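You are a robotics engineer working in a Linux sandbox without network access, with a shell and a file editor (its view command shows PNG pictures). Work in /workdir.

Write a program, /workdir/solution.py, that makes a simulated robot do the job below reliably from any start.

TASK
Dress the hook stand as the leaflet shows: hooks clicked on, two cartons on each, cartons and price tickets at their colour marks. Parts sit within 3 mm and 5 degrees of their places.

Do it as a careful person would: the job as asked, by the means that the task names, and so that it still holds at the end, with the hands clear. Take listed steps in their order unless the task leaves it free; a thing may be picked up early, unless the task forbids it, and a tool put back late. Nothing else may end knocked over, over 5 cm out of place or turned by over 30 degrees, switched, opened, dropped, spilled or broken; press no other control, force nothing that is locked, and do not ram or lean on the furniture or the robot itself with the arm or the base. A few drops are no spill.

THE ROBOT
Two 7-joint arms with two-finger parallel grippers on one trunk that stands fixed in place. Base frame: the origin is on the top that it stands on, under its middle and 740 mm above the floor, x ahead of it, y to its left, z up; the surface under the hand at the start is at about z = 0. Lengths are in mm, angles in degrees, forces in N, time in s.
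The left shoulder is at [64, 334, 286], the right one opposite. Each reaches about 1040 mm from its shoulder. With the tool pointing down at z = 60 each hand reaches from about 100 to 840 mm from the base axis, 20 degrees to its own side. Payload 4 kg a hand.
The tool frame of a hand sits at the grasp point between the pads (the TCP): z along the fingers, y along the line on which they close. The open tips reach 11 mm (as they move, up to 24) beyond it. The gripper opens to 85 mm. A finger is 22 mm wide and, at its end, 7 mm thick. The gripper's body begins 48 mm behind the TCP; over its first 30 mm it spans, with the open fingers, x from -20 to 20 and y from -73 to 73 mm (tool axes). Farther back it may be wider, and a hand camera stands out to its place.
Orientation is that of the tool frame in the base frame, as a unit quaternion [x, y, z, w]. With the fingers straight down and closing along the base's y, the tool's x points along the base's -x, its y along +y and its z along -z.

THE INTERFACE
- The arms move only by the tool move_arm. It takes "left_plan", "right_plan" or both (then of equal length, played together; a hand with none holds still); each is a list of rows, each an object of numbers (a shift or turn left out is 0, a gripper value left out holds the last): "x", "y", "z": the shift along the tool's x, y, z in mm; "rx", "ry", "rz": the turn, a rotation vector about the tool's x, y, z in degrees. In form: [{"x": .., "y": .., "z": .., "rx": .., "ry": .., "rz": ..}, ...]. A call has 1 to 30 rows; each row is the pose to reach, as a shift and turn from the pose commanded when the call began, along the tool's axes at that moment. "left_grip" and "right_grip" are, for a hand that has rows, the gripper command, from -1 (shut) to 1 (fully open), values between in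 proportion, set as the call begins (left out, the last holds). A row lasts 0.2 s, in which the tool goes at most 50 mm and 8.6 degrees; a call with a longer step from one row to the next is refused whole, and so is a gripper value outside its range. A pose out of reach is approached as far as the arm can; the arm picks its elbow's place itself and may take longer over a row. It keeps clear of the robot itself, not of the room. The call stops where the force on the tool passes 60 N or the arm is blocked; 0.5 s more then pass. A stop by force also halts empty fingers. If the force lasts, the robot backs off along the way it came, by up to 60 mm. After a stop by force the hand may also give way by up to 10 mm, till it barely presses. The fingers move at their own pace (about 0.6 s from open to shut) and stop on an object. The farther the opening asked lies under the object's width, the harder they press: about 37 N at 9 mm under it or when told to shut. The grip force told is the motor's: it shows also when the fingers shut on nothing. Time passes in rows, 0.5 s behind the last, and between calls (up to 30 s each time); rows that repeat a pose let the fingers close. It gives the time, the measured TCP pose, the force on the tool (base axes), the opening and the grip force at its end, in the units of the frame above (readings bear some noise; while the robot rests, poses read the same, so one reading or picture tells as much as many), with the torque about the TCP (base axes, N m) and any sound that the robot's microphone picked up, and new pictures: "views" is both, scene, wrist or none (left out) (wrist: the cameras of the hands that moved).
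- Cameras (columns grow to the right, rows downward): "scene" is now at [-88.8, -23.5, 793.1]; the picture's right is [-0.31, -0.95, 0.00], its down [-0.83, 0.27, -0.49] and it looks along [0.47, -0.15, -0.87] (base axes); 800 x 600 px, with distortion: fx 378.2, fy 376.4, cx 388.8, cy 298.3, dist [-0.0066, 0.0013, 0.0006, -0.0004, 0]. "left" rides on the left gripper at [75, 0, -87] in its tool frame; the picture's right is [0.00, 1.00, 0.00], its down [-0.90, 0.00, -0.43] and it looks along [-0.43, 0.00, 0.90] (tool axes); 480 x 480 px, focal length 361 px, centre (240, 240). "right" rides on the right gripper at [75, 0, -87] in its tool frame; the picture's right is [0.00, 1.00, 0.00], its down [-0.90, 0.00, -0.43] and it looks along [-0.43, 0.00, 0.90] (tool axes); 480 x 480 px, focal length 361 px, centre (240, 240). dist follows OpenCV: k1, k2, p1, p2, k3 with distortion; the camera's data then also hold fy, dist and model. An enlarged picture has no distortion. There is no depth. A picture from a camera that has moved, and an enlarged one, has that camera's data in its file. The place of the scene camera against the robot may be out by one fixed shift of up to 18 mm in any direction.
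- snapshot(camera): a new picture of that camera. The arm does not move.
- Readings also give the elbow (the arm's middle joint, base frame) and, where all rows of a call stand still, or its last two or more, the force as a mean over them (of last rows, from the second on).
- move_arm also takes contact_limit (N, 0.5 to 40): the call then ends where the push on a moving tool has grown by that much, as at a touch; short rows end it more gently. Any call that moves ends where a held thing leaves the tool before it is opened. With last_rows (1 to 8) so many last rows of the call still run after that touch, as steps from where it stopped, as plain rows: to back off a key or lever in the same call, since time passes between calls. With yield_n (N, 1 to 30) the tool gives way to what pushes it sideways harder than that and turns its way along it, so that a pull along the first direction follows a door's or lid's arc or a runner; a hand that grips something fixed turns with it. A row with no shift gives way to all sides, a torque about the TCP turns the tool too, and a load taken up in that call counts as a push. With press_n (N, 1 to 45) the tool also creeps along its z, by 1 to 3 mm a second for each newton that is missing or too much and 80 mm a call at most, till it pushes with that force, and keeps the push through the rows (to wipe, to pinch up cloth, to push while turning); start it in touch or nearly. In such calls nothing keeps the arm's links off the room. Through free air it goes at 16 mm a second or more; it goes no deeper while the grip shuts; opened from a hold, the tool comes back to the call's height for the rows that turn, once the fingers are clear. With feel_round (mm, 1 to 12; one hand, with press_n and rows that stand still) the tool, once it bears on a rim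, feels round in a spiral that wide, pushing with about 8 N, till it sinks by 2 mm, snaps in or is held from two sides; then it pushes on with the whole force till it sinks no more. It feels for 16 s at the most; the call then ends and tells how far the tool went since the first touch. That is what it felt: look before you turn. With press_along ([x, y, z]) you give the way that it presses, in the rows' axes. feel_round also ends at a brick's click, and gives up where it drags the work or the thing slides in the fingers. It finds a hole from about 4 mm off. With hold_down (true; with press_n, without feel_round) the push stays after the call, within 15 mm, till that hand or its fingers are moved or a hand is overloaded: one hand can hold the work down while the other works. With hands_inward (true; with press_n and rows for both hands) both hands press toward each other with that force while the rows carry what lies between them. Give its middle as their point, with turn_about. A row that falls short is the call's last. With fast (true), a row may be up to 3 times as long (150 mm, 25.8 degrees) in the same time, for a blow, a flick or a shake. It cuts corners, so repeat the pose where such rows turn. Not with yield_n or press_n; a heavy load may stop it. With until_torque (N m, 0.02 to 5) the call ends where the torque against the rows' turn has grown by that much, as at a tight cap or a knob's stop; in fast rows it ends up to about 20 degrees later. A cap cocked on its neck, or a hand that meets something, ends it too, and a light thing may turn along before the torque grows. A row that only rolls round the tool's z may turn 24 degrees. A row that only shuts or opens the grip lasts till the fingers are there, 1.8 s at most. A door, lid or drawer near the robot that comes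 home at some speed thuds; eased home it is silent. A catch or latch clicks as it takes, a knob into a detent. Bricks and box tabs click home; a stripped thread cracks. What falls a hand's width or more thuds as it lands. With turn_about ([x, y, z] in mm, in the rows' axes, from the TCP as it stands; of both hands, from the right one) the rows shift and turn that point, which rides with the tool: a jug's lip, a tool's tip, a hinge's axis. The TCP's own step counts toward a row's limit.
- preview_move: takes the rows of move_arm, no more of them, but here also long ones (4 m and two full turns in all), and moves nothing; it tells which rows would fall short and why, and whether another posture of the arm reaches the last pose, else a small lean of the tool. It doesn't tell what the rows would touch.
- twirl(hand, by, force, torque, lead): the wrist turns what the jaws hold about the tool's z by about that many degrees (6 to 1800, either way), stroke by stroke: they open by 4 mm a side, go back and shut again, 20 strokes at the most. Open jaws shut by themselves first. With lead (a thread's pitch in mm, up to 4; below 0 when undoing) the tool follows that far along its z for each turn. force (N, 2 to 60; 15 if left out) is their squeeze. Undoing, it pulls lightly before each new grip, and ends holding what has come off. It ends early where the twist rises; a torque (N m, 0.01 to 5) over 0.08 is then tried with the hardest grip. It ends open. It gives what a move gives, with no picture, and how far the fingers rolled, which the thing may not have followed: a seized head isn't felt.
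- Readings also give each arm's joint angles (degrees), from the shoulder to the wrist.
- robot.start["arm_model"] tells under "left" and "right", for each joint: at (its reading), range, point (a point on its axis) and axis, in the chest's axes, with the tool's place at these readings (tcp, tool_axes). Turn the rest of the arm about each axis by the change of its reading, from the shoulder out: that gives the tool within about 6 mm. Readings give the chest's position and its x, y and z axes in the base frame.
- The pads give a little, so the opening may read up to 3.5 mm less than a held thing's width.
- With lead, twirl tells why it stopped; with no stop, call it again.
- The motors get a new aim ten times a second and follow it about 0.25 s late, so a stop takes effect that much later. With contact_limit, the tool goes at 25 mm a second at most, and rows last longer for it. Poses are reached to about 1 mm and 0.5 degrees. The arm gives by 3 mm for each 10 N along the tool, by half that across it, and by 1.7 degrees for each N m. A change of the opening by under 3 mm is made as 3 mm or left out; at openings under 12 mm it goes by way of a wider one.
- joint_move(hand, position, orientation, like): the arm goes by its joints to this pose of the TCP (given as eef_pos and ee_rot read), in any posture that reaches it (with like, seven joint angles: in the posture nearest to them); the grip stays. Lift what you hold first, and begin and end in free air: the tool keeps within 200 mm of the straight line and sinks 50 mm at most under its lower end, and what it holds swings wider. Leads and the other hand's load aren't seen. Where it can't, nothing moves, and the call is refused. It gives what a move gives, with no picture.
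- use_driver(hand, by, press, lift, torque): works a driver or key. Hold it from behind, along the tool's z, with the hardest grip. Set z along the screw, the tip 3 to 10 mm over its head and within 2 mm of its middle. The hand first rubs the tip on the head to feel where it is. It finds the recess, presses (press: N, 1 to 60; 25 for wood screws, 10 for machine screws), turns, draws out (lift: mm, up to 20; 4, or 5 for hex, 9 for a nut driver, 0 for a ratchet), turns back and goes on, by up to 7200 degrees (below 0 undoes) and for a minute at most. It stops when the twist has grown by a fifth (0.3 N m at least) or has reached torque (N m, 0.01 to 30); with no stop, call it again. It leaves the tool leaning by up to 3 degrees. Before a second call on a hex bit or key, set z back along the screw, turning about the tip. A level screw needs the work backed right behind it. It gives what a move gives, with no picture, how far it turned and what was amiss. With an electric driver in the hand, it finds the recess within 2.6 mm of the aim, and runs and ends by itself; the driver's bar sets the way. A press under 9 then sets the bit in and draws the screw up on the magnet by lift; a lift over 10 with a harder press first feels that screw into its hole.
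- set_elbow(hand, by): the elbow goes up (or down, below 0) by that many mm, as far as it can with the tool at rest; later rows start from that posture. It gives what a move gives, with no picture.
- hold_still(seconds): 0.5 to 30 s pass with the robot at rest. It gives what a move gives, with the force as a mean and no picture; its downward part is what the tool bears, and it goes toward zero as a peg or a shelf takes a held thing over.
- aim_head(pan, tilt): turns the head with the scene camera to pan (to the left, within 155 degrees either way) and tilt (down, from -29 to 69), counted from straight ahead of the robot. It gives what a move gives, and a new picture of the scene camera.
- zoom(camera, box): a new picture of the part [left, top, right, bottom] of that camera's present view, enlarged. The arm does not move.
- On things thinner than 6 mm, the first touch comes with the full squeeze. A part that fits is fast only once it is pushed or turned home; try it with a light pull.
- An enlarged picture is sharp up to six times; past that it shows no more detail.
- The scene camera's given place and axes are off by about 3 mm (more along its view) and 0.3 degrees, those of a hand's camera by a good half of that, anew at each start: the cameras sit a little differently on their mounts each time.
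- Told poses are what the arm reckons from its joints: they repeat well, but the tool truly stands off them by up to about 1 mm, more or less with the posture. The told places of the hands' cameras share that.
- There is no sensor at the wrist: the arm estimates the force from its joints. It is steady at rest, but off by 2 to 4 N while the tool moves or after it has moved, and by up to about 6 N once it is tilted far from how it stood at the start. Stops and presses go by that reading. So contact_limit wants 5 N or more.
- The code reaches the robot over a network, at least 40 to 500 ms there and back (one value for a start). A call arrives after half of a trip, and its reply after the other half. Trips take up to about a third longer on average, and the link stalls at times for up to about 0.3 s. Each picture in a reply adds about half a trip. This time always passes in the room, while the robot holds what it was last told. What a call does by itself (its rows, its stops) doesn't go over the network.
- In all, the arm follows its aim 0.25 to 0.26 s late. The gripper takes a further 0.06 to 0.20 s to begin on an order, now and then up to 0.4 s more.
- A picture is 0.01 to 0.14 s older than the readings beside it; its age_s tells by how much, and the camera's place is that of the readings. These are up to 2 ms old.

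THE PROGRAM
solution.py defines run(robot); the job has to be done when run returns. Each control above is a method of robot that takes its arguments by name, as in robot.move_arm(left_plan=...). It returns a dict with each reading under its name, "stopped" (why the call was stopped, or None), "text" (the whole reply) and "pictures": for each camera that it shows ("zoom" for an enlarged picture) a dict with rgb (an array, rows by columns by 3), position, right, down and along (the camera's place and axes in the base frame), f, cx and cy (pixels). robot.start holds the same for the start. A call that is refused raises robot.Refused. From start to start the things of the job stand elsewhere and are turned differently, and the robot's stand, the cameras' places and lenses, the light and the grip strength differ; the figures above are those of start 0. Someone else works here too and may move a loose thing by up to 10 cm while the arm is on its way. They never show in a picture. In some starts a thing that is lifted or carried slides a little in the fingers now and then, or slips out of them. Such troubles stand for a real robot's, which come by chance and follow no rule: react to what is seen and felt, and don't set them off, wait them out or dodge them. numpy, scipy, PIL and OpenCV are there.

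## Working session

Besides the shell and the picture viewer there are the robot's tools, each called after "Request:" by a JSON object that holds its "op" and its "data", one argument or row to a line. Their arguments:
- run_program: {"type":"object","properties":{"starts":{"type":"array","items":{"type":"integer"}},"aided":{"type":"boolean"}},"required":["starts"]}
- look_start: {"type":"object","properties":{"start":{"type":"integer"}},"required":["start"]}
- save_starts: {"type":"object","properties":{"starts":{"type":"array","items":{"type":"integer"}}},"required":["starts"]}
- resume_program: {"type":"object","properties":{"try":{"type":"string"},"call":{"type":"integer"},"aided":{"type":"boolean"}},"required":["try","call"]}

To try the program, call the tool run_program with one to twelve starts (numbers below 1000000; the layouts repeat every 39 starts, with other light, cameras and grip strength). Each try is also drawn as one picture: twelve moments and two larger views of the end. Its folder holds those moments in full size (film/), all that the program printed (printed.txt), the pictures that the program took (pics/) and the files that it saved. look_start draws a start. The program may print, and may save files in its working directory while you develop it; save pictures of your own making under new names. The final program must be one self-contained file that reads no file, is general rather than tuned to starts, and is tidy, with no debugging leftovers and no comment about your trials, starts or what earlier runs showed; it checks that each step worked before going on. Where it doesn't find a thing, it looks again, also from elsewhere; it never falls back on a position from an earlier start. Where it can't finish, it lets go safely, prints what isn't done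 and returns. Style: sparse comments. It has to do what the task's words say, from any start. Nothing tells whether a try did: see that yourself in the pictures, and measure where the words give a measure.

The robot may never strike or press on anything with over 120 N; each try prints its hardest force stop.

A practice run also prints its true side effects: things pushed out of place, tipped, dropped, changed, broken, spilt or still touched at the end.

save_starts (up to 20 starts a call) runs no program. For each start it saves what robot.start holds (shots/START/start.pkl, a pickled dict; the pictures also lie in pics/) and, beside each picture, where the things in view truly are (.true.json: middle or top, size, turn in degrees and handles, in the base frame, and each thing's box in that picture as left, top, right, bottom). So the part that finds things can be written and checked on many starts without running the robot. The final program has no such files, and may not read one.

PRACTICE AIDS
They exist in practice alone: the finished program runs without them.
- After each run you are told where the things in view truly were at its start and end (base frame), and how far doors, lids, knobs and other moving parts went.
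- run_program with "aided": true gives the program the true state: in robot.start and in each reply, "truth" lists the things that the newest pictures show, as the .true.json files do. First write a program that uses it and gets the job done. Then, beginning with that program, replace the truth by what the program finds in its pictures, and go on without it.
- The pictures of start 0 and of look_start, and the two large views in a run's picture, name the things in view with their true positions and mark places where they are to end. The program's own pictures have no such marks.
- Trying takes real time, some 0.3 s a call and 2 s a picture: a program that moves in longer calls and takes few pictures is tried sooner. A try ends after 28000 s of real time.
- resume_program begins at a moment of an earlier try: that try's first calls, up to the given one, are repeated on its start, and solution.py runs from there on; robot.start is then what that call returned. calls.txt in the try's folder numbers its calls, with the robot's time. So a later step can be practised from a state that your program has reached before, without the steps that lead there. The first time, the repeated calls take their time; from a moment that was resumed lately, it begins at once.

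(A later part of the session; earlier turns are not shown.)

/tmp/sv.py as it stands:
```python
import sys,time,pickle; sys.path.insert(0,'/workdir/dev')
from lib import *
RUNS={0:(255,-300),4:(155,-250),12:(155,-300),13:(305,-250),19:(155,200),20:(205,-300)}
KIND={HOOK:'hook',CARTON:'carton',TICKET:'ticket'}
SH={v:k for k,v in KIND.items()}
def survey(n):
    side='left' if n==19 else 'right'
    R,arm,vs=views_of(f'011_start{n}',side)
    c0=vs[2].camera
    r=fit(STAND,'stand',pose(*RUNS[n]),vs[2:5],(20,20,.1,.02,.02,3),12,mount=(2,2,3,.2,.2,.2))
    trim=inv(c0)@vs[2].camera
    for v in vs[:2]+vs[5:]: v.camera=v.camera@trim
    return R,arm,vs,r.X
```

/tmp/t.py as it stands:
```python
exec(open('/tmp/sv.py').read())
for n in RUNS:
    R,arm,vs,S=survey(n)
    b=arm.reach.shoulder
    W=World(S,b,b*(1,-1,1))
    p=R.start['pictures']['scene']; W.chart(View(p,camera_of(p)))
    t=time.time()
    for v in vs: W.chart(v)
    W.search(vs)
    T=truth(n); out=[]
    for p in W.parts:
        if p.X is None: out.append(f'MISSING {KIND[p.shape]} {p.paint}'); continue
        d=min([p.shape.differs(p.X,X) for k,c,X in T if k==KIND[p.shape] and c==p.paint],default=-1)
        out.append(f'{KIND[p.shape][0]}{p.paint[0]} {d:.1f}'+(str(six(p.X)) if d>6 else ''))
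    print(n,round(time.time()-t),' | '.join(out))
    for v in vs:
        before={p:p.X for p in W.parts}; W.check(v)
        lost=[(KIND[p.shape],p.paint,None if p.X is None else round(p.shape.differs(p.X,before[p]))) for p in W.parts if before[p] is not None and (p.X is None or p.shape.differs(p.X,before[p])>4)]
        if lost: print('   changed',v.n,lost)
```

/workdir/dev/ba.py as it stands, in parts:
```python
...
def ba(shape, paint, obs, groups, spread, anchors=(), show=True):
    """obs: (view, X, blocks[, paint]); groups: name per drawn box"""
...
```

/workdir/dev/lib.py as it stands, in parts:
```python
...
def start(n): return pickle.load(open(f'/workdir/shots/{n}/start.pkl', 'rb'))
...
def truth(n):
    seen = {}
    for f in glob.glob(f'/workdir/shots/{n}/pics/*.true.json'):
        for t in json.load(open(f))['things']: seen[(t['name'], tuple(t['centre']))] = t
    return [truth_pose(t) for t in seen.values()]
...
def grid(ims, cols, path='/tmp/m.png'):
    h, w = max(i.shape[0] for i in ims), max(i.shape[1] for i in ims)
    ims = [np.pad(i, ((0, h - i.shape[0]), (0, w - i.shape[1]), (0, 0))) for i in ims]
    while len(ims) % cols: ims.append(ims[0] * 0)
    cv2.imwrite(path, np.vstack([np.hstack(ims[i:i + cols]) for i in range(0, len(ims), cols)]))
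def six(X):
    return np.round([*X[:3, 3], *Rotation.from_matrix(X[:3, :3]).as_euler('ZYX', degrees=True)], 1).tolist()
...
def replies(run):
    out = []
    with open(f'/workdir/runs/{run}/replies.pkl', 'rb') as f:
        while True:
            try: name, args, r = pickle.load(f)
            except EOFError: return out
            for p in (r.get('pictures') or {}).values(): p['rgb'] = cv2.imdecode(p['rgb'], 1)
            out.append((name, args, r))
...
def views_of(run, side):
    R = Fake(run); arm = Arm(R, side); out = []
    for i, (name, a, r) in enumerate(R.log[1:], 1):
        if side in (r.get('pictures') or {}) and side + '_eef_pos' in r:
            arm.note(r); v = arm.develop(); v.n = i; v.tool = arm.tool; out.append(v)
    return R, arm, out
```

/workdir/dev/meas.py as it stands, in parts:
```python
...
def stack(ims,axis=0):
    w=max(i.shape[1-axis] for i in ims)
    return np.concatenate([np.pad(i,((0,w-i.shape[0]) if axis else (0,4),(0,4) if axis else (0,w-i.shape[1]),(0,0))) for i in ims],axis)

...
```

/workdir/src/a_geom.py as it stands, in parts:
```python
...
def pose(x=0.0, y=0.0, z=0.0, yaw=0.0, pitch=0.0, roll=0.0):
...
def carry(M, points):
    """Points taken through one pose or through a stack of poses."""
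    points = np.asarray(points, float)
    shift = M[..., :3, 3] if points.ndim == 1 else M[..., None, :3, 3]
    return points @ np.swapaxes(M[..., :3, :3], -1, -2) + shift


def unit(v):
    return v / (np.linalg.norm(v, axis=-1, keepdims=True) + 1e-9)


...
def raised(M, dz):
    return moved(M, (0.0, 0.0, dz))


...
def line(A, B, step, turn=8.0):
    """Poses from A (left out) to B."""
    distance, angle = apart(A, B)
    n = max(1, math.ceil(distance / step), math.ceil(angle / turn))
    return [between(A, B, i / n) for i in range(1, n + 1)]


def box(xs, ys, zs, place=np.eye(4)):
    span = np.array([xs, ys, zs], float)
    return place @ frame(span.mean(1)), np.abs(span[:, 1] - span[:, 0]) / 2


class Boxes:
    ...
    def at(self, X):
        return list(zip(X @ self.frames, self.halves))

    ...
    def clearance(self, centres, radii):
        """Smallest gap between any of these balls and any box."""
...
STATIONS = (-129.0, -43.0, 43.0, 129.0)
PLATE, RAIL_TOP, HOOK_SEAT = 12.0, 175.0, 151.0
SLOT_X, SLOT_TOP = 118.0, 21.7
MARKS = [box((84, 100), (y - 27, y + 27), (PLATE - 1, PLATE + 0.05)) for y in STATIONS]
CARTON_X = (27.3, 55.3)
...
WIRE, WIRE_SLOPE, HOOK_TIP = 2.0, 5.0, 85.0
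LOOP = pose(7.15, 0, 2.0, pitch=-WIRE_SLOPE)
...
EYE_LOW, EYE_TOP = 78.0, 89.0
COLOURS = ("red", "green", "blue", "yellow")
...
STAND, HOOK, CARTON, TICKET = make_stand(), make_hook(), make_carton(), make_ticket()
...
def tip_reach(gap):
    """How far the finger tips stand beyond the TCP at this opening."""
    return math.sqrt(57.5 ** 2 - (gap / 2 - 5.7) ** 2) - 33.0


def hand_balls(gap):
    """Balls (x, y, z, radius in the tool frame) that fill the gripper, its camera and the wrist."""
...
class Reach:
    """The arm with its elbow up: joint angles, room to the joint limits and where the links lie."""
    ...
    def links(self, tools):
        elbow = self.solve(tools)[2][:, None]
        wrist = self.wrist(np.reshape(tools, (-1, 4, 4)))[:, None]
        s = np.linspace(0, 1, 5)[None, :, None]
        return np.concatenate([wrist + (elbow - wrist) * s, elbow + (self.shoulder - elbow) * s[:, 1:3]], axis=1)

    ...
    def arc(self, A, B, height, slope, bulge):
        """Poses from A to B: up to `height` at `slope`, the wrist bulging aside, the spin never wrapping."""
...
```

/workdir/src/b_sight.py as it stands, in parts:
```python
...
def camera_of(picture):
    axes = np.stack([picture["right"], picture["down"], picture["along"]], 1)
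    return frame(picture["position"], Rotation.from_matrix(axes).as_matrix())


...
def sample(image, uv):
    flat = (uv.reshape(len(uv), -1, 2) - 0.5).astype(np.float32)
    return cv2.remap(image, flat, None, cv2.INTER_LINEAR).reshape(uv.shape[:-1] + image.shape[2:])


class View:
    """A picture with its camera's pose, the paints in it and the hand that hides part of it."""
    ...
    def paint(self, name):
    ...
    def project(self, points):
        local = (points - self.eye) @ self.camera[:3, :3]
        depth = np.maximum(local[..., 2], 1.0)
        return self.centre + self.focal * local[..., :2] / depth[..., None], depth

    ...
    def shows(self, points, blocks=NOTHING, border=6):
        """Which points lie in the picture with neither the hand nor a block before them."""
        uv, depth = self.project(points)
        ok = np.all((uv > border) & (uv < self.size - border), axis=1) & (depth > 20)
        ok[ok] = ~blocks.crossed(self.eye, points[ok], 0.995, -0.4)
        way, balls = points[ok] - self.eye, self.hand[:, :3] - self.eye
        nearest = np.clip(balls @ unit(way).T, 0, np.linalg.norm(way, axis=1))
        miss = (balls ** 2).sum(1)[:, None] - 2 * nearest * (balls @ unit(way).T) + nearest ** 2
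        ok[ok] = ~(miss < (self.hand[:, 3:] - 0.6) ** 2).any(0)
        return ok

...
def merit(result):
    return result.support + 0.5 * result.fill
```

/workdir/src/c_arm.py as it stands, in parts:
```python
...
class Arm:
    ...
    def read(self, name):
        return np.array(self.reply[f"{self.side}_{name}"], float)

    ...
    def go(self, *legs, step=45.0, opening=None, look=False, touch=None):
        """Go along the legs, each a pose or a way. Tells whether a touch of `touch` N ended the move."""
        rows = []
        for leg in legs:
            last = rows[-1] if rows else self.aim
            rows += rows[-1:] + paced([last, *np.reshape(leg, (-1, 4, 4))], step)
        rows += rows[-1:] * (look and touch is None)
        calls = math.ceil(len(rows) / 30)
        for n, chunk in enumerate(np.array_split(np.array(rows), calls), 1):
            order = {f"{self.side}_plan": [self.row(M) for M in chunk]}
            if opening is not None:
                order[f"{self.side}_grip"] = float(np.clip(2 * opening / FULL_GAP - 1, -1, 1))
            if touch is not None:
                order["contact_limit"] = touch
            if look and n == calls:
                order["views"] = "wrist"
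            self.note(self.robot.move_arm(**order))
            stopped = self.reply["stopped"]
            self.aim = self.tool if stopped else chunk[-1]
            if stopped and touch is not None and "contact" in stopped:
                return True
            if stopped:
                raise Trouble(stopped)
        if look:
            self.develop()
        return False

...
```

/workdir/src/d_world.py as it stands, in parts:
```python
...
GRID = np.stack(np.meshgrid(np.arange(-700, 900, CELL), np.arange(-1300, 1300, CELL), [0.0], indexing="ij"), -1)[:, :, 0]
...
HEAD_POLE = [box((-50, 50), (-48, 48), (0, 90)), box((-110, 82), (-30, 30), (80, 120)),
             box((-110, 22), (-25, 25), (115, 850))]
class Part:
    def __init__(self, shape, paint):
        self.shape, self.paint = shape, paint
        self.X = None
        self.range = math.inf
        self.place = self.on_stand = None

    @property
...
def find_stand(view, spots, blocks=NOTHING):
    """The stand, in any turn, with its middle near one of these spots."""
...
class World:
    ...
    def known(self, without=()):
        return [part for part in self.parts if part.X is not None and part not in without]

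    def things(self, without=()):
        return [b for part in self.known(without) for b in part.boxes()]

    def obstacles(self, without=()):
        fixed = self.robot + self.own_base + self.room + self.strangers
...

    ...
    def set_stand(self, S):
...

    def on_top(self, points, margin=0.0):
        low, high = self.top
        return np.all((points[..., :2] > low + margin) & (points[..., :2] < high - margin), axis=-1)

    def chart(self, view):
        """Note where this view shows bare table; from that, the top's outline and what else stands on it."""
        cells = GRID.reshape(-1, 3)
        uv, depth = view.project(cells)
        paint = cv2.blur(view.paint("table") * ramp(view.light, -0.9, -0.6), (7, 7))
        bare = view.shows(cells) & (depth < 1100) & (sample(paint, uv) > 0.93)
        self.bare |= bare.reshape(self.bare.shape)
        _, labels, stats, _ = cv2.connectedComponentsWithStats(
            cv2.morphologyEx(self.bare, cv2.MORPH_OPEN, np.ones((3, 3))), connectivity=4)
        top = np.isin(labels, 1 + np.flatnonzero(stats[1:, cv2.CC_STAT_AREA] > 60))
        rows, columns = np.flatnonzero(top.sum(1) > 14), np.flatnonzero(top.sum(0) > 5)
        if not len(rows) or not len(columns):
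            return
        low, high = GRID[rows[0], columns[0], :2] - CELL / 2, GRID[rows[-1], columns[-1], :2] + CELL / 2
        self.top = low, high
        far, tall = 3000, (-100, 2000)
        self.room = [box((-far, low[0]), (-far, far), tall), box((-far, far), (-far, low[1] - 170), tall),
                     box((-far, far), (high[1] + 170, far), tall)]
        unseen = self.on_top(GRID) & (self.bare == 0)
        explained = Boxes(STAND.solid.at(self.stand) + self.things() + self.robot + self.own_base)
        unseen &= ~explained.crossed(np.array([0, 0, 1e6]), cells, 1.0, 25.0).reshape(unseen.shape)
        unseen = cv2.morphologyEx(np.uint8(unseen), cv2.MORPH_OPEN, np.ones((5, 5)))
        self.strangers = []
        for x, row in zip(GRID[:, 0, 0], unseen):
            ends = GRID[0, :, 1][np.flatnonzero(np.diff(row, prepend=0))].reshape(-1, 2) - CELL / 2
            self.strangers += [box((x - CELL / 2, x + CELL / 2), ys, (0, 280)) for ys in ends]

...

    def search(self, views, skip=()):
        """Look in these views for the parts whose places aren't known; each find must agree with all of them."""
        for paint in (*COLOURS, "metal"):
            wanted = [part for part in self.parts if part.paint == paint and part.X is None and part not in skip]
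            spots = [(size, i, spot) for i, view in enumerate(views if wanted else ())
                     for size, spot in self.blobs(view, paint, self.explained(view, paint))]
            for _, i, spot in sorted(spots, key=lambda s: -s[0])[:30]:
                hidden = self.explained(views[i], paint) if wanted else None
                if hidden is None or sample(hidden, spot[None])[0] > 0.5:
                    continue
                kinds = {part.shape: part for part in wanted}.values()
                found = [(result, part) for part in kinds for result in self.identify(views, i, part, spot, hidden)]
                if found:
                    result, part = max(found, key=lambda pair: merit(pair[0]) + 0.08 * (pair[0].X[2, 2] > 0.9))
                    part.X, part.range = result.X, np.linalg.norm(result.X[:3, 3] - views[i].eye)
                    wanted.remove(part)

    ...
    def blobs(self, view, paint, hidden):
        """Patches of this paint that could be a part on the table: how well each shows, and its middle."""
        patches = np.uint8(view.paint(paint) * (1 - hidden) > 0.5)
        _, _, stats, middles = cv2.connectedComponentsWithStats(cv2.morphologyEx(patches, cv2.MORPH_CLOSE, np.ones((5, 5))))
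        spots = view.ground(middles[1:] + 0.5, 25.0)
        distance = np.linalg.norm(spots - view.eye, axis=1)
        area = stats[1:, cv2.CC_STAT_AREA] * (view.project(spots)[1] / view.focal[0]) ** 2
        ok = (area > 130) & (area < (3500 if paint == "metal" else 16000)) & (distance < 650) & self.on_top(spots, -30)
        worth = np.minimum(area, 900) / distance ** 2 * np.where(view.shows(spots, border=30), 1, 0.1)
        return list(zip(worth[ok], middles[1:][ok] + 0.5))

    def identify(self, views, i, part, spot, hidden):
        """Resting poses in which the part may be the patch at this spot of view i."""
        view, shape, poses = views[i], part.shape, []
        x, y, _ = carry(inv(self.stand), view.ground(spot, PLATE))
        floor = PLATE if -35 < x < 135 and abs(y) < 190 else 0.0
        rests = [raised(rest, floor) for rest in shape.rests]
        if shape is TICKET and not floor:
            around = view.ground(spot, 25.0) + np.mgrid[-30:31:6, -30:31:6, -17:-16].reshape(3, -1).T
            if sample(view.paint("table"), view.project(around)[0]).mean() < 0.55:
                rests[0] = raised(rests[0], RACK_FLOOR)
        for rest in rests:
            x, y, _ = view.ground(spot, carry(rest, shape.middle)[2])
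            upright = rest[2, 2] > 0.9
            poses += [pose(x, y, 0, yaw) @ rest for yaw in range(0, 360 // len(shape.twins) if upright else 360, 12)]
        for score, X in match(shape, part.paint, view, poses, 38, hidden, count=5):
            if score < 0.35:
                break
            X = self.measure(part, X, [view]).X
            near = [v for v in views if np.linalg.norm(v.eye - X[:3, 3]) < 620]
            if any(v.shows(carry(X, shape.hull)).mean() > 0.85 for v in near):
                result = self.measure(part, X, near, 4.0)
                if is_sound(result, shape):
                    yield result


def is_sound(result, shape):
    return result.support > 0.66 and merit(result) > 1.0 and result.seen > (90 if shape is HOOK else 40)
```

View /tmp/m.png

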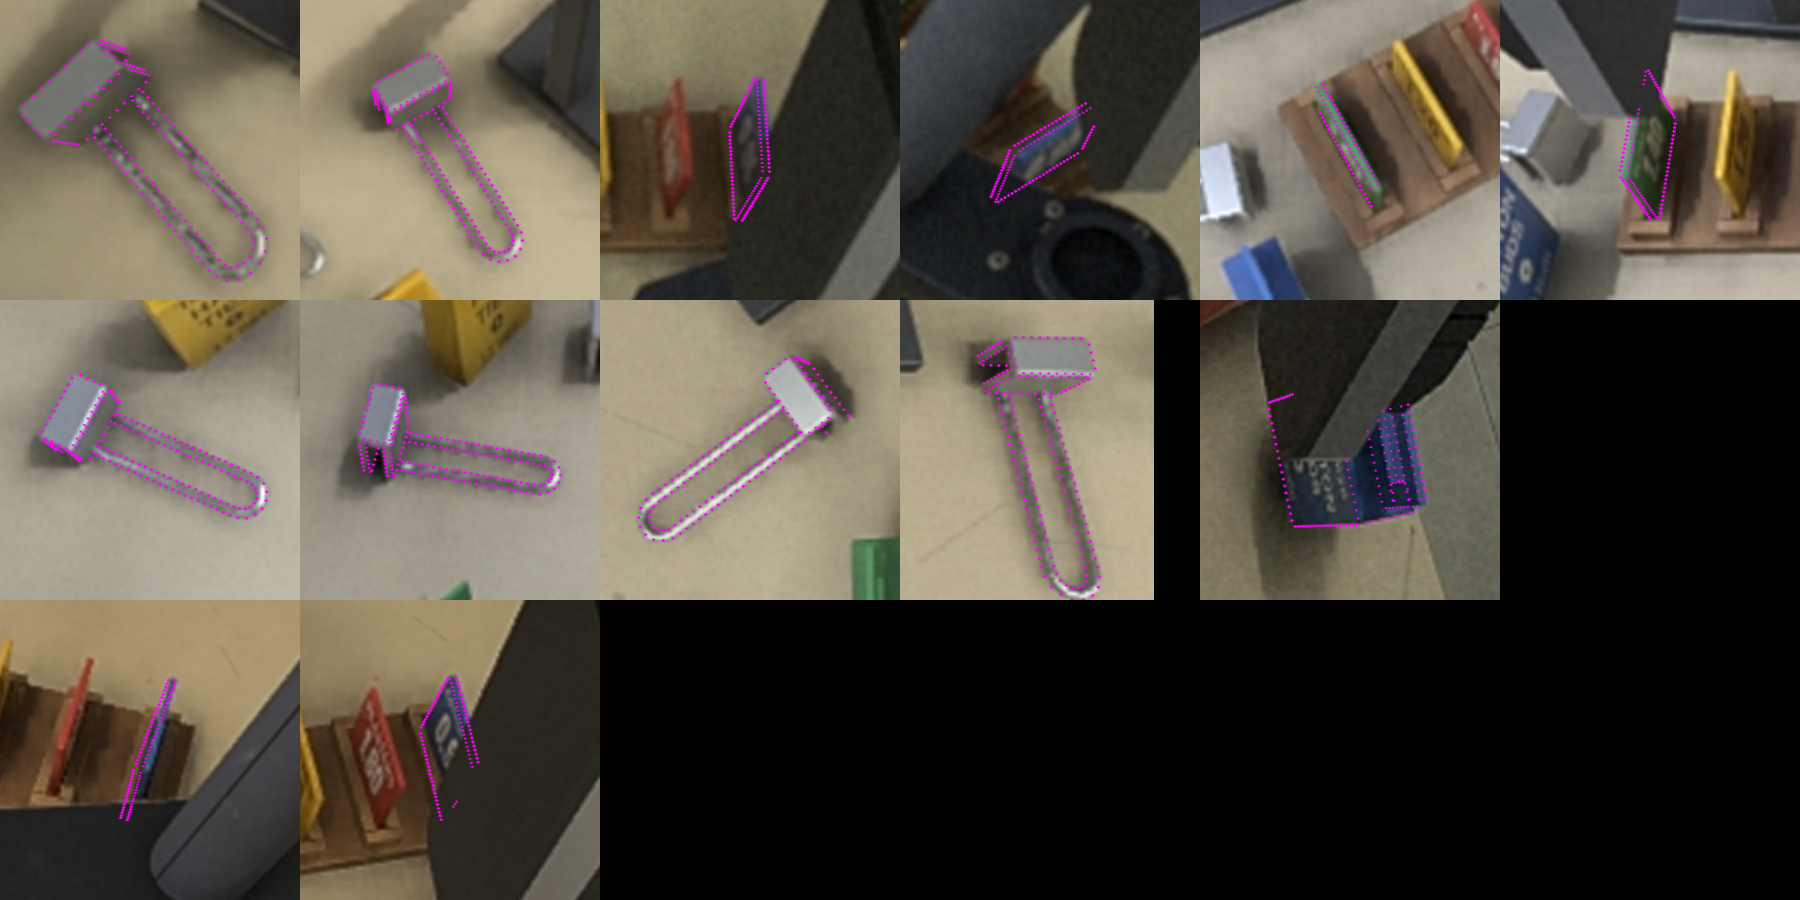

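```bash
cd /workdir; cat > /tmp/t2.py <<'EOF'
exec(open('/tmp/sv.py').read())
R,arm,vs=views_of('011_start0','right')
def over(v):
    im=np.clip(v.rgb[:,:,::-1]*1.6,0,255).astype(np.uint8)
    uv=np.stack(np.meshgrid(np.arange(480)+.5,np.arange(480)+.5),-1).reshape(-1,2)
    P=v.eye+unit(np.c_[(uv-v.centre)/v.focal,np.ones(len(uv))]@v.camera[:3,:3].T)*400
    m=~v.shows(P,border=-1).reshape(480,480)
    im=cv2.resize(im,None,fx=1.5,fy=1.5); m=cv2.resize(np.uint8(m),None,fx=1.5,fy=1.5)
    cv2.drawContours(im,cv2.findContours(m,cv2.RETR_LIST,cv2.CHAIN_APPROX_NONE)[0],-1,(0,0,255),1)
    return im[::-1,::-1][:450]
from ba import old_view
import glob
ims=[over(vs[0]),over(views_of('011_start4','right')[2][0])]
print(open('/workdir/dev/ba.py').read()[:1200])
print(open('/workdir/runs/008_start0/calls.txt').read()[:200], sorted(glob.glob('/workdir/runs/008_start0/pics/*png')))
grid(ims,2)
EOF
python3 /tmp/t2.py
```

```text
from lib import *
from scipy.spatial import cKDTree
def owner(shape):
    """box index of each edge sample"""
    loc = np.abs(np.abs(shape.drawn.local(shape.points)) - shape.drawn.halves[:, None])
    s = np.sort(loc, 2)[..., :2].sum(2) + 10 * np.maximum(np.abs(shape.drawn.local(shape.points)) - shape.drawn.halves[:, None], 0).max(2)
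    return s.argmin(0)
def ba(shape, paint, obs, groups, spread, anchors=(), show=True):
    """obs: (view, X, blocks[, paint]); groups: name per drawn box"""
    own = owner(shape); tree = cKDTree(shape.points)
    names = [f'{g}.{f}' for g in list(dict.fromkeys(groups)) + ['wire'] for f in ('x+', 'x-', 'y', 'z+', 'z-', 'r')]
    rows, rhs, W, tags = [], [], [], []
    for k, (v, X, blocks, *p) in enumerate(obs):
        P, aside, off, st, noise, outer = v.edges(shape, X, p[0] if p else paint, 1.5, blocks)
        L = carry(inv(X), P); A = aside @ X[:3, :3]
        idx = tree.query(L)[1]
        sc = st * np.exp(-.5 * (off / (1.0 + noise[:, None])) ** 2); j = sc.argmax(1); n = np.arange(len(j))
        ok = (sc[n, j] > .12) & (np.abs(off[n, j]) < 2)
        J = np.zeros((len(P), len(names) + 6 * len(obs)))
        J[:, len(names) + 6 * k:len(names) +
1 4.4 s move_arm
2 9.8 s move_arm
3 12.3 s move_arm
4 15.3 s move_arm
5 17.0 s move_arm
6 18.8 s move_arm
7 20.3 s move_arm
8 21.9 s move_arm
9 23.1 s move_arm
10 23.9 s move_arm
11 25.1 s move_arm
12 ['/workdir/runs/008_start0/pics/000_left.png', '/workdir/runs/008_start0/pics/000_right.png', '/workdir/runs/008_start0/pics/000_scene.png', '/workdir/runs/008_start0/pics/005_right.png', '/workdir/runs/008_start0/pics/008_right.png', '/workdir/runs/008_start0/pics/009_right.png', '/workdir/runs/008_start0/pics/011_right.png', '/workdir/runs/008_start0/pics/013_right.png', '/workdir/runs/008_start0/pics/027_right.png', '/workdir/runs/008_start0/pics/027_scene.png', '/workdir/runs/008_start0/pics/029_right.png', '/workdir/runs/008_start0/pics/032_right.png', '/workdir/runs/008_start0/pics/033_right.png', '/workdir/runs/008_start0/pics/035_right.png', '/workdir/runs/008_start0/pics/039_right.png', '/workdir/runs/008_start0/pics/039_scene.png',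 '/workdir/runs/008_start0/pics/041_right.png', '/workdir/runs/008_start0/pics/044_right.png', '/workdir/runs/008_start0/pics/045_right.png', '/workdir/runs/008_start0/pics/047_right.png', '/workdir/runs/008_start0/pics/049_right.png', '/workdir/runs/008_start0/pics/049_scene.png']
```

View /tmp/m.png

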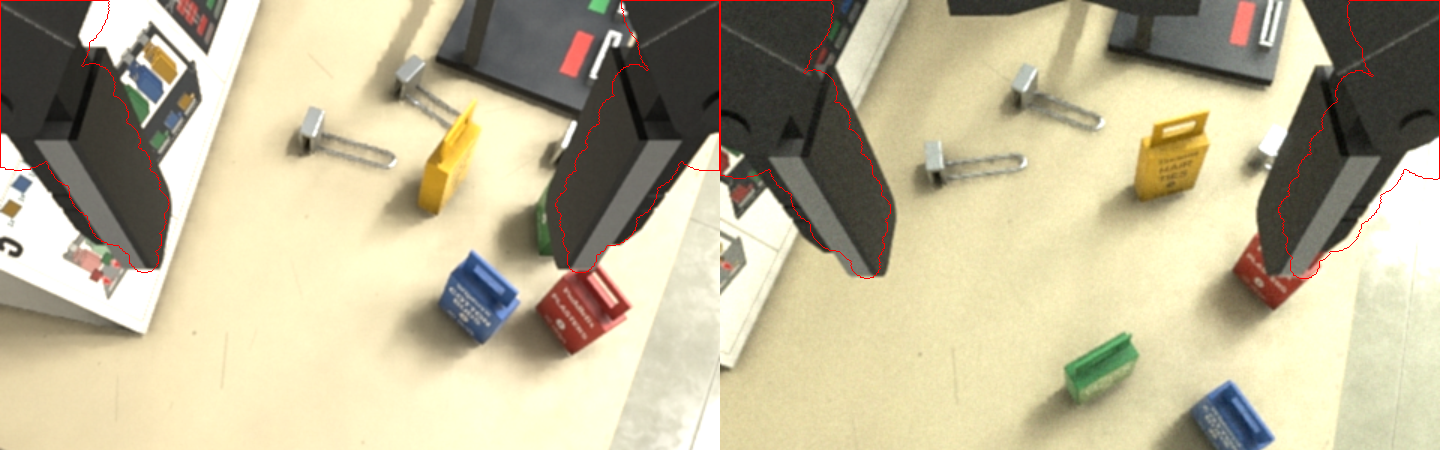

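```bash
cd /workdir; python3 - <<'EOF'
s=open('src/b_sight.py').read()
s=s.replace("(self.hand[:, 3:] - 0.6) ** 2","(self.hand[:, 3:] + 0.6) ** 2")
open('src/b_sight.py','w').write(s)
s=open('src/d_world.py').read()
s=s.replace("return result.support > 0.66 and merit(result) > 1.0 and result.seen > (90 if shape is HOOK else 40)",
"""if shape is HOOK:
        return result.support > 0.55 and merit(result) > 0.85 and result.seen > 90
    return result.support > 0.62 and merit(result) > 0.92 and result.seen > 40""")
open('src/d_world.py','w').write(s)
EOF
time python3 /tmp/t.py; cat dev/build.sh; python3 - <<'EOF'
import sys; sys.path.insert(0,'/workdir/dev')
from lib import *
r=replies('011_start0')
print(r[2][2]['text']); print(r[2][2].keys())
EOF
grep -h -i "stopped\|contact" runs/00[78]_start0/printed.txt | head -12
```

```text
0 8 hm 1.3 | hm 1.6 | hm 1.7 | hm 2.2 | cr 2.3 | cg 1.7 | cb 2.1 | cy 2.1 | cr 2.4 | cg 1.3 | cb 2.8 | cy 2.1 | tr 2.6 | tg 2.6 | tb 2.2 | ty 2.3
4 8 hm 1.6 | hm 2.7 | hm 2.4 | hm 2.2 | cr 2.3 | cg 0.9 | cb 2.4 | cy 4.5 | cr 1.4 | cg 2.4 | cb 1.2 | cy 2.1 | tr 1.5 | tg 1.6 | MISSING ticket blue | ty 1.5
12 8 hm 1.7 | hm 1.6 | hm 1.2 | hm 126.1[126.8, -548.8, -0.2, 13.7, 5.2, 0.2] | cr 0.7 | cg 1.5 | cb 1.5 | cy 1.9 | cr 1.0 | cg 1.4 | cb 1.2 | cy 1.2 | tr 1.6 | tg 1.6 | tb 1.6 | ty 1.4
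13 8 hm 1.9 | hm 1.5 | hm 2.2 | hm 1.8 | cr 1.7 | cg 1.7 | cb 1.0 | cy 1.1 | cr 1.6 | cg 1.2 | cb 1.0 | cy 2.0 | tr 1.7 | tg 1.7 | tb 2.0 | ty 0.9
19 8 hm 1.4 | hm 0.5 | hm 1.4 | hm 2.0 | cr 2.0 | cg 1.3 | MISSING carton blue | cy 1.7 | cr 1.0 | cg 1.9 | cb 1.6 | cy 1.6 | tr 1.2 | tg 0.8 | tb 1.5 | ty 0.6
20 8 hm 222.2[-0.4, -511.8, 15.5, 161.4, 4.0, -90.4] | hm 1.7 | hm 1.5 | hm 1.9 | cr 0.7 | cg 2.3 | cb 1.9 | cy 1.5 | cr 1.7 | cg 1.6 | cb 1.7 | cy 843.3[221.9, -657.4, -0.3, 157.3, -0.2, -0.1] | tr 0.9 | tg 1.4 | MISSING ticket blue | ty 1.6
#!/bin/bash
# build.sh [extra file]: development build with tracing
cd /workdir
python3 - "$@" <<'PY'
import glob,sys
parts=[open(f).read() for f in sorted(glob.glob('src/*.py'))+sys.argv[1:]]
open('solution.py','w').write('\n\n'.join(parts)+open('dev/trace.py').read())
PY
python3 -m py_compile solution.py
clock: 23.7
left_eef_pos: [460.3, 329.9, 1019.8]
left_ee_rot: [-0.001, 0.575, 0.001, 0.818]
left_force: [0.6, 0.0, 2.0]
left_torque: [-0.32, 0.11, 0.03]
left_finger_gap: 85.2
left_finger_force: 0.1
left_joint angles: [-4.8, -15.4, -1.8, 60.1, -5.8, 25.6, -176.2]
left_elbow: [-52.0, 326.0, 690.9]
right_eef_pos: [309.8, -859.4, 354.8]
right_ee_rot: [0.841, -0.534, 0.077, 0.048]
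right_force: [-1.1, -0.7, 0.1]
right_torque: [-0.01, 0.01, 0.16]
right_finger_gap: 85.2
right_finger_force: 0.1
right_joint angles: [-66.1, 30.9, -2.3, 56.9, 1.2, 81.9, -0.7]
right_elbow: [143.1, -529.9, 646.9]
right joints allow a turn about the tool's z of: [190.0, -190.0]
chest position: [0.1, -0.0, 285.8]
chest axes: [[1.0, 0.0, 0.0], [0.0, 1.0, 0.0], [0.0, 0.0, 1.0]]
head pan, tilt: [-18.2, 60.5]
dict_keys(['stopped', 'text', 'clock', 'left_eef_pos', 'left_ee_rot', 'left_force', 'left_torque', 'left_finger_gap', 'left_finger_force', 'left_joint angles', 'left_elbow', 'right_eef_pos', 'right_ee_rot', 'right_force', 'right_torque', 'right_finger_gap', 'right_finger_force', 'right_joint angles', 'right_elbow', "right joints allow a turn about the tool's z of", 'chest position', 'chest axes', 'head pan, tilt', 'pictures'])
right t 21.9 [262.0, -171.6, 214.3] err [0. 0. 0.] [0. 0. 0.] F [-2.2, -1.1, 2.0] gap 30.0 J [  1  16 -32 113  -3  70 -32] stop stopped in row 5 (right hand): the force on the tool changed by as much as was asked; the commanded pose now lies on the row's line, as far along as the tool got ["right joints allow a turn about the tool's z of: [150.0, -300.0]", "stopped in row 5 (right hand): the force on the tool changed by as much as was asked; the commanded pose now lies on the row's line, as far along as the tool got"]
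right t 66.7 [402.8, -85.0, 155.3] err [0. 0. 0.] [0. 0. 0.] F [0.3, 1.6, 0.4] gap 50.0 J [ 14  48 -12  76 -14  89 -34] stop stopped in row 8 (right hand): the force on the tool passed its limit at 60 N (the readings are from after the stop); the commanded pose is now the measured one ["right joints allow a turn about the tool's z of: [180.0, -270.0]", 'stops so far: 1, the hardest at 60 N', 'stopped in row 8 (right hand): the force on the tool passed its limit at 60 N (the readings are from after the stop); the commanded pose is now the measured one']
right t 69.3 [397.6, -99.3, 138.2] err [0. 0. 0.] [0. 0. 0.] F [-0.4, 1.5, 2.0] gap 50.0 J [ 14  49 -12  78 -12  87 -31] stop stopped in row 10 (right hand): the force on the tool changed by as much as was asked; the commanded pose now lies on the row's line, as far along as the tool got ["right joints allow a turn about the tool's z of: [180.0, -270.0]", 'stops so far: 1, the hardest at 60 N', "stopped in row 10 (right hand): the force on the tool changed by as much as was asked; the commanded pose now lies on the row's line, as far along as the tool got"]
real	0m53.547s
user	0m54.430s
sys	0m0.288s
```

```bash
cd /workdir; python3 - <<'EOF'
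s=open('src/c_arm.py').read()
s=s.replace('''"contact" in stopped''','''"as was asked" in stopped''')
open('src/c_arm.py','w').write(s)

s=open('src/d_world.py').read()
s=s.replace('''    def search(self, views, skip=()):
        """Look in these views for the parts whose places aren't known; each find must agree with all of them."""''','''    def search(self, views, skip=(), fallen=False):
        """Look in these views for the parts whose places aren't known; each find must agree with all of them."""''')
s=s.replace("for result in self.identify(views, i, part, spot, hidden)]","for result in self.identify(views, i, part, spot, hidden, fallen)]")
s=s.replace("def identify(self, views, i, part, spot, hidden):","def identify(self, views, i, part, spot, hidden, fallen):")
s=s.replace("rests = [raised(rest, floor) for rest in shape.rests]","rests = [raised(rest, floor) for rest in (shape.rests if fallen else shape.rests[:1])]")
s=s.replace('''        self.range = math.inf
        self.place = self.on_stand = None
''','''        self.range = math.inf
        self.on_stand = self.job = None
''')
s=s.replace('''    def on_top(self, points, margin=0.0):''','''    def marks(self, views, S):
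        """For each station, how much of each colour its mark shows, summed over the points in view; and their number."""
        shown, count = np.zeros((len(STATIONS), len(COLOURS))), np.zeros(len(STATIONS))
        blocks = Boxes(self.things() + STAND.solid.at(S))
        for view, (i, (F, half)) in itertools.product(views, enumerate(MARKS)):
            points = carry(S @ F, [(x * half[0], y * half[1], 1) for x in (-0.5, 0.5) for y in np.linspace(-0.85, 0.85, 7)])
            uv = view.project(points[view.shows(points, blocks)])[0]
            if len(uv):
                shown[i] += [sample(view.paint(colour), uv).sum() for colour in COLOURS]
                count[i] += len(uv)
        return shown, count

    def on_top(self, points, margin=0.0):''')
open('src/d_world.py','w').write(s)
EOF
cat > src/e_plan.py <<'EOF'
# ---------------------------------------------------------------- planning

Hold = namedtuple("Hold", "tool width cost")
Job = namedtuple("Job", "name shape paint goal near")
LAYER = 100.0
TABLE = box((-3000, 3000), (-3000, 3000), (-100, 0))
RELEASE = {HOOK: 12.0, CARTON: 9.0, TICKET: 9.0}


def holds(width, centre, depth, leans, best, turn=0.0):
    """Tool poses in a part's frame: tips `depth` beyond the centre, closing along y, the camera on either side."""
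    return [Hold(pose(*centre, yaw=turn, pitch=lean, roll=180) @ pose(z=depth - tip_reach(width), yaw=180 * back),
                 width, abs(lean - best) / 5 + 8 * back)
            for lean in leans for back in (0, 1)]


FITTING = {HOOK: holds(30, (1.2, 0, 24), 3.7, range(-10, 46, 5), 20),
           CARTON: holds(54, (1, 0, 60), 12, range(0, 51, 5), 15),
           TICKET: holds(50, (0, 0, 31), 7.8, range(0, 51, 5), 30)}


def jobs_for(colours):
    """The leaflet's steps: each part's goal on the stand, and the pose before it is fitted."""
    jobs = [Job(f"hook at the {colour} mark", HOOK, "metal", pose(0, y, HOOK_SEAT), pose(0, y, HOOK_SEAT + 34))
            for y, colour in zip(STATIONS, colours)]
    for x, row in zip(CARTON_X, ("back", "front")):
        jobs += [Job(f"{row} {colour} carton", CARTON, colour, hanging(x, y), raised(hanging(HOOK_TIP + 16, y), 3.5))
                 for y, colour in zip(STATIONS, colours)]
    return jobs + [Job(f"{colour} ticket", TICKET, colour, pose(SLOT_X, y, PLATE), pose(SLOT_X, y, SLOT_TOP + 6))
                   for y, colour in zip(STATIONS, colours)]


def hanging(x, y):
    """A carton that hangs by its eye this far out on a seated hook."""
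    top = carry(LOOP, (0, 0, WIRE))[2] + (x - LOOP[0, 3]) * math.tan(math.radians(WIRE_SLOPE))
    return pose(x, y, HOOK_SEAT + top - EYE_TOP)


def lowest(shape, X):
    return carry(X, shape.hull)[:, 2].min()


class Planner:
    """Finds poses and ways that keep the arm, the hand and its load clear of everything known."""

    def __init__(self, reach, world, without=()):
        self.reach, self.world = reach, world
        self.obstacles = Boxes([*world.obstacles(without), TABLE])
        self.tall = Boxes(HEAD_POLE + world.room + world.strangers + STAND.solid.at(world.stand))

    def gap(self, tools, balls):
        tools = np.reshape(tools, (-1, 4, 4))
        return min(self.obstacles.clearance(carry(tools, balls[:, :3]), balls[:, 3]),
                   self.tall.clearance(self.reach.links(tools), 52.0))

    def ease(self, tools, balls, enough=8.0):
        """Below zero where the arm can't be at one of these poses; more is better."""
        room = self.reach.room(np.array(tools))
        return room if room < 0 else min(room, self.gap(np.array(tools), balls), enough)

    def route(self, A, B, balls, loaded):
        """The lowest clear arc from A to B, above all that may stand on the table."""
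        margin = min(20.0, self.gap(A, balls) - 2, self.gap(B, balls) - 2)
        room = min(2.0, self.reach.room(A) - 1, self.reach.room(B) - 1)
        base = max(A[2, 3], B[2, 3])
        options = itertools.product((0, 30, 70, 120, 180, 260), (0, 60, -60, 130, -130, 220, -220))
        best = None
        for rise, bulge in sorted(options, key=lambda o: o[0] + 0.4 * abs(o[1])):
            way = self.reach.arc(A, B, base + rise, 3.0, bulge)
            if self.reach.room(way) < room:
                continue
            floor = (carry(np.array([A, B, *way]), balls[:, :3])[..., 2] - balls[:, 3]).min(1)
            if floor[2:].min() < min(LAYER + 5, floor[:2].min() - 3) or self.gap(way, balls) < margin:
                continue
            inside = min(60.0, self.world.depth_on_top(np.array([A, B])[:, :3, 3]).min())
            if not loaded or self.world.depth_on_top(way[:, :3, 3]).min() > inside - 10:
                return way
            best = way if best is None else best
        return best

    def hover(self, tool, balls):
        """The tool straight above this pose, clear of the parts on the table."""
        low = (carry(tool, balls[:, :3])[:, 2] - balls[:, 3]).min()
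        return raised(tool, max(LAYER + 15 - low, 50))

    def picking(self, part, X, hold):
        """How easily the hand comes down on the part, and the opening for it."""
        tool, best = X @ hold.tool, (-math.inf, 0.0)
        for extra in (22, 16, 10):
            opening = hold.width + extra
            balls = hand_balls(opening)
            ease = self.ease([tool, *line(tool, self.hover(tool, balls), 15)], balls) - (22 - extra) / 6
            best = max(best, (ease, opening))
            if ease > 5 or self.reach.room(tool) < 0:
                break
        return best

    def fitting(self, job, hold):
        """How easily the hand brings a part to its place and lets go."""
        S = self.world.stand
        near, goal = S @ job.near @ hold.tool, raised(S @ job.goal @ hold.tool, 12 * (job.shape is HOOK))
        way = [self.gate(job, hold.tool), near, *line(near, goal, 20)]
        if self.reach.room(np.array(way)) < 0:
            return -math.inf
        gap = self.gap(np.array(way), hand_balls(hold.width + RELEASE[job.shape]))
        return min(self.reach.room(np.array(way)), 3 * gap, 8.0)

    def gate(self, job, tool):
        """The tool above the job's place, with the part clear of the whole stand."""
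        return raised(self.world.stand @ job.near @ tool, RAIL_TOP + 25 - job.near[2, 3])

    def choose(self, part, job):
        """The best hold by which the part can be taken straight to its place: (worth, part's pose, hold, opening)."""
        best = None
        for hold in sorted(FITTING[part.shape], key=lambda h: h.cost):
            if best is not None and best[0] > 16 - hold.cost:
                break
            fitting = self.fitting(job, hold)
            for X in (part.X @ twin for twin in part.shape.twins) if fitting > 0 else ():
                picking, opening = self.picking(part, X, hold)
                worth = 2 * picking + fitting - 8 - hold.cost
                if picking > 1 and (best is None or worth > best[0]):
                    best = worth, X, hold, opening
        return best
EOF
python3 - <<'EOF'
s=open('/workdir/src/d_world.py').read()
a=s.index('    def on_top(self'); b=s.index('    def chart(self')
s=s[:a]+'''    def depth_on_top(self, points):
        """How far inside the top's outline the points lie."""
        low, high = self.top
        return np.minimum(points[..., :2] - low, high - points[..., :2]).min(-1)

'''+s[b:]
s=s.replace("unseen = self.on_top(GRID) & (self.bare == 0)","unseen = (self.depth_on_top(GRID) > 0) & (self.bare == 0)")
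s=s.replace("& (distance < 650) & self.on_top(spots, -30)","& (distance < 650) & (self.depth_on_top(spots) > -30)")
open('/workdir/src/d_world.py','w').write(s)
EOF
cat > /tmp/t3.py <<'EOF'
import sys,time; sys.path.insert(0,'/workdir/dev')
from lib import *
KIND={HOOK:'hook',CARTON:'carton',TICKET:'ticket'}; SH={v:k for k,v in KIND.items()}
print(six(hanging(27.3,0)),six(hanging(55.3,0)))
def world_of(n):
    st=start(n); T=truth(n)
    S=next(X for k,c,X in T if k=='stand')
    side='left' if S[1,3]>0 else 'right'
    reach=Reach(st['arm_model'][side],np.array(st['chest position'])); b=reach.shoulder
    W=World(S,b,b*(1,-1,1)); W.top=(S[:2,3]+(-490,-700),S[:2,3]+(250,700))
    low,high=W.top; far,tall=3000,(-100,2000)
    W.room=[box((-far, low[0]), (-far, far), tall), box((-far, far), (-far, low[1] - 170), tall),box((-far, far), (high[1] + 170, far), tall)]
    for k,c,X in T:
        if k in SH:
            p=next((p for p in W.parts if p.shape is SH[k] and p.paint==c and p.X is None),None)
            if p: p.X=X
    return W,reach
if __name__=='__main__':
  for n in range(26):
    W,reach=world_of(n); out=[]; t=time.time()
    for job in jobs_for(COLOURS):
        c=[p for p in W.known() if p.shape is job.shape and p.paint==job.paint and p.on_stand is None]
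        if not c: out.append('?'); continue
        plans=[(Planner(reach,W,[p]).choose(p,job),p) for p in c]
        ok=[x for x in plans if x[0]]
        if not ok: p=c[0]; out.append(f'NONE({job.name[:9]} {six(p.X)[:4]})')
        else:
            pl,p=max(ok,key=lambda x:x[0][0]); out.append(f'{pl[0]:.0f}/{pl[2].cost:.0f}')
        p.on_stand=job.goal; W.set_stand(W.stand)
    print(n,six(W.stand)[:2],round(time.time()-t),' '.join(out))
EOF
python3 /tmp/t3.py
```

```text
[27.3, 0.0, 67.8, 0.0, 0.0, 0.0] [55.3, 0.0, 70.2, 0.0, 0.0, 0.0]Traceback (most recent call last):
  File "/tmp/t3.py", line 20, in <module>
    W,reach=world_of(n); out=[]; t=time.time()
            ~~~~~~~~^^^
  File "/tmp/t3.py", line 7, in world_of
    S=next(X for k,c,X in T if k=='stand')
StopIteration
```

```bash
cd /workdir; python3 - <<'EOF'
import sys; sys.path.insert(0,'/workdir/dev')
from lib import *
print([(k,six(X)[:4]) for k,c,X in truth(0) if k not in('hook','carton','ticket')])
print([(k,six(X)[:4]) for k,c,X in truth(4) if k not in('hook','carton','ticket')])
out={}
for n in range(26):
    p=start(n)['pictures']['scene']; r=find_stand(View(p,camera_of(p)),itertools.product(range(160,520,110),range(-440,441,110)))
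    out[n]=(int(round((r.X[0,3]-5)/50)*50+5),int(round(r.X[1,3]/50)*50)); print(n,six(r.X)[:4],round(r.support,2),end='; ')
json.dump(out,open('/workdir/dev/stands.json','w'))
EOF
sed -i "s|S=next(X for k,c,X in T if k=='stand')|S=pose(*json.load(open('/workdir/dev/stands.json'))[str(n)])|" /tmp/t3.py; python3 /tmp/t3.py
```

```text
[]
[]
0 [262.0, -300.9, -1.4, 0.1] 0.89; 1 [262.3, -309.4, -3.4, -0.3] 0.7; 2 [215.9, -250.5, 2.6, 0.1] 0.84; 3 [291.4, -308.6, -1.2, -0.1] 0.96; 4 [159.5, -256.8, 5.7, -0.1] 0.64; 5 [260.6, -295.7, 2.1, 0.2] 0.82; 6 [311.4, -238.9, 2.0, -0.3] 0.85; 7 [317.6, -249.8, 2.7, -0.3] 0.75; 8 [307.8, -241.7, 0.1, -0.1] 0.94; 9 [298.1, -264.4, 5.2, -0.2] 0.86; 10 [151.0, -309.3, 5.3, 0.0] 0.68; 11 [195.0, -195.9, 2.2, 0.1] 0.81; 12 [159.5, -301.6, -1.7, 0.3] 0.6; 13 [311.1, -254.4, 1.5, 0.2] 0.83; 14 [301.4, -256.1, 7.5, 0.0] 0.97; 15 [211.9, -244.0, 0.0, -0.1] 0.86; 16 [218.4, -196.6, -5.8, 0.1] 0.88; 17 [249.4, -242.8, 6.2, 0.1] 0.89; 18 [292.3, -208.6, 5.7, 0.3] 0.91; 19 [155.2, 209.3, 3.4, 0.0] 0.68; 20 [208.0, -311.3, 1.9, -0.0] 0.85; 21 [192.6, -253.8, 3.6, 0.0] 0.76; 22 [308.4, -263.7, 3.1, 0.0] 0.88; 23 [295.3, -245.5, 3.2, 0.4] 0.98; 24 [312.5, -259.5, 2.7, 0.5] 0.94; 25 [299.5, -240.0, 4.5, 0.0] 0.88; [27.3, 0.0, 67.8, 0.0, 0.0, 0.0] [55.3, 0.0, 70.2, 0.0, 0.0, 0.0]
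0 [255.0, -300.0] 1 16/0 14/2 10/4 NONE(hook at t [206.4, -528.6, 0.6, -15.0]) 16/0 15/1 15/1 15/1 16/0 15/1 15/1 15/1 14/2 15/1 15/1 15/1
1 [255.0, -300.0] 0 16/0 16/0 16/0 14/2 16/0 15/1 15/1 15/1 16/0 ? 16/0 15/1 15/1 15/1 16/0 16/0
2 [205.0, -250.0] 1 16/0 16/0 16/0 ? 16/0 15/1 15/1 15/1 16/0 1/2 15/1 9/3 7/1 11/2 6/1 12/0
3 [305.0, -300.0] 1 16/0 13/3 -1/3 ? 16/0 15/1 15/1 15/1 16/0 15/1 15/1 14/2 8/1 NONE(green tic [223.0, -156.0, 8.0, -13.0]) 15/1 NONE(yellow ti [188.0, -148.0, 8.0, -13.0])
4 [155.0, -250.0] 1 16/0 16/0 12/2 10/6 14/2 14/2 15/1 15/1 16/0 15/1 NONE(front blu [141.0, 15.0, 0.0, -71.0]) 15/1 NONE(red ticke [-6.0, -115.0, 8.0, -19.0]) 16/0 NONE(blue tick [-40.0, -103.0, 8.0, -19.0]) 9/2
5 [255.0, -300.0] 0 16/0 16/0 ? ? 16/0 15/1 15/1 15/1 8/3 15/1 15/1 15/1 13/1 NONE(green tic [171.0, -125.0, 8.0, 20.0]) 15/1 NONE(yellow ti [137.0, -137.0, 8.0, 20.0])
6 [305.0, -250.0] 1 16/0 16/0 -2/5 ? 16/0 15/1 15/1 15/1 16/0 13/1 15/1 15/1 16/0 16/0 9/0 16/0
7 [305.0, -250.0] 1 16/0 16/0 15/1 NONE(hook at t [276.0, -475.0, 0.6, 0.0]) 16/0 10/0 15/1 15/1 16/0 ? 16/0 15/1 16/0 16/0 NONE(blue tick [97.0, -23.0, 8.0, 35.0]) 16/0
8 [305.0, -250.0] 1 16/0 14/2 5/2 13/3 16/0 15/1 15/1 15/1 16/0 15/1 15/1 15/1 16/0 16/0 16/0 16/0
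9 [305.0, -250.0] 1 16/0 16/0 -7/11 ? 16/0 15/1 15/1 15/1 16/0 13/3 15/1 15/1 16/0 NONE(green tic [196.0, -41.0, 8.0, -26.0]) NONE(blue tick [98.0, 6.0, 8.0, -26.0]) 14/2
10 [155.0, -300.0] 1 16/0 16/0 14/2 ? 12/0 14/2 14/2 15/1 NONE(front red [78.0, 104.0, 0.0, -87.0]) 15/1 15/1 15/1 NONE(red ticke [-10.0, -140.0, 8.0, 20.0]) NONE(green tic [57.0, -115.0, 8.0, 20.0]) 9/3 NONE(yellow ti [23.0, -127.0, 8.0, 20.0])
11 [205.0, -200.0] 1 16/0 16/0 1/5 NONE(hook at t [34.1, -468.2, 0.6, 32.0]) 16/0 15/1 15/1 15/1 16/0 15/1 15/1 ? 16/0 16/0 16/0 16/0
12 [155.0, -300.0] 1 14/2 7/1 NONE(hook at t [41.1, -628.8, 0.6, 4.0]) ? 15/1 14/2 14/2 15/1 16/0 15/1 15/1 15/1 10/2 16/0 NONE(blue tick [89.0, -46.0, 8.0, 6.0]) 16/0
13 [305.0, -250.0] 0 16/0 16/0 15/1 12/3 16/0 15/1 15/1 15/1 16/0 15/1 15/1 15/1 16/0 16/0 16/0 16/0
14 [305.0, -250.0] 1 16/0 16/0 16/0 11/4 16/0 15/1 15/1 15/1 16/0 ? ? NONE(front yel [457.0, 272.0, 0.0, 148.0]) 16/0 16/0 16/0 16/0
15 [205.0, -250.0] 0 16/0 16/0 13/3 ? 16/0 15/1 15/1 15/1 16/0 ? ? 16/0 16/0 16/0 16/0 16/0
16 [205.0, -200.0] 1 16/0 8/4 5/2 NONE(hook at t [53.6, -505.5, 0.6, 36.0]) 16/0 15/1 15/1 15/1 -0/6 15/1 15/1 9/3 16/0 16/0 15/0 16/0
17 [255.0, -250.0] 1 16/0 16/0 16/0 14/2 16/0 15/1 15/1 15/1 16/0 15/1 12/1 15/1 14/2 NONE(green tic [178.0, -102.0, 8.0, 7.0]) 16/0 NONE(yellow ti [142.0, -106.0, 8.0, 7.0])
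18 [305.0, -200.0] 0 16/0 16/0 16/0 16/0 16/0 15/1 15/1 15/1 16/0 ? 16/0 9/3 16/0 16/0 16/0 16/0
19 [155.0, 200.0] 0 16/0 16/0 15/1 15/1 16/0 15/1 15/1 14/2 16/0 11/1 15/1 15/1 15/1 12/4 16/0 13/3
20 [205.0, -300.0] 1 16/0 16/0 16/0 10/4 16/0 15/1 15/1 15/1 16/0 15/1 15/1 ? NONE(red ticke [16.0, -118.0, 8.0, -21.0]) 10/0 NONE(blue tick [-17.0, -105.0, 8.0, -21.0]) 9/1
21 [205.0, -250.0] 0 16/0 16/0 16/0 ? 16/0 15/1 15/1 15/1 16/0 ? 16/0 15/1 16/0 16/0 16/0 16/0
22 [305.0, -250.0] 1 16/0 16/0 16/0 15/1 16/0 15/1 15/1 15/1 14/2 9/3 15/1 15/1 16/0 NONE(green tic [193.0, -18.0, 8.0, -23.0]) NONE(blue tick [94.0, 25.0, 8.0, -23.0]) 14/2
23 [305.0, -250.0] 1 16/0 16/0 16/0 8/0 16/0 15/1 15/1 15/1 16/0 ? 16/0 15/1 16/0 -6/3 NONE(blue tick [102.0, 11.0, 8.0, -35.0]) 14/2
24 [305.0, -250.0] 0 16/0 16/0 16/0 14/2 16/0 15/1 15/1 15/1 16/0 15/1 15/1 ? 16/0 2/3 16/0 NONE(yellow ti [178.0, -45.0, 8.0, -11.0])
25 [305.0, -250.0] 1 16/0 16/0 16/0 12/3 16/0 15/1 15/1 15/1 15/1 15/1 15/1 15/1 16/0 NONE(green tic [190.0, -58.0, 8.0, 12.0]) 5/2 14/2
```

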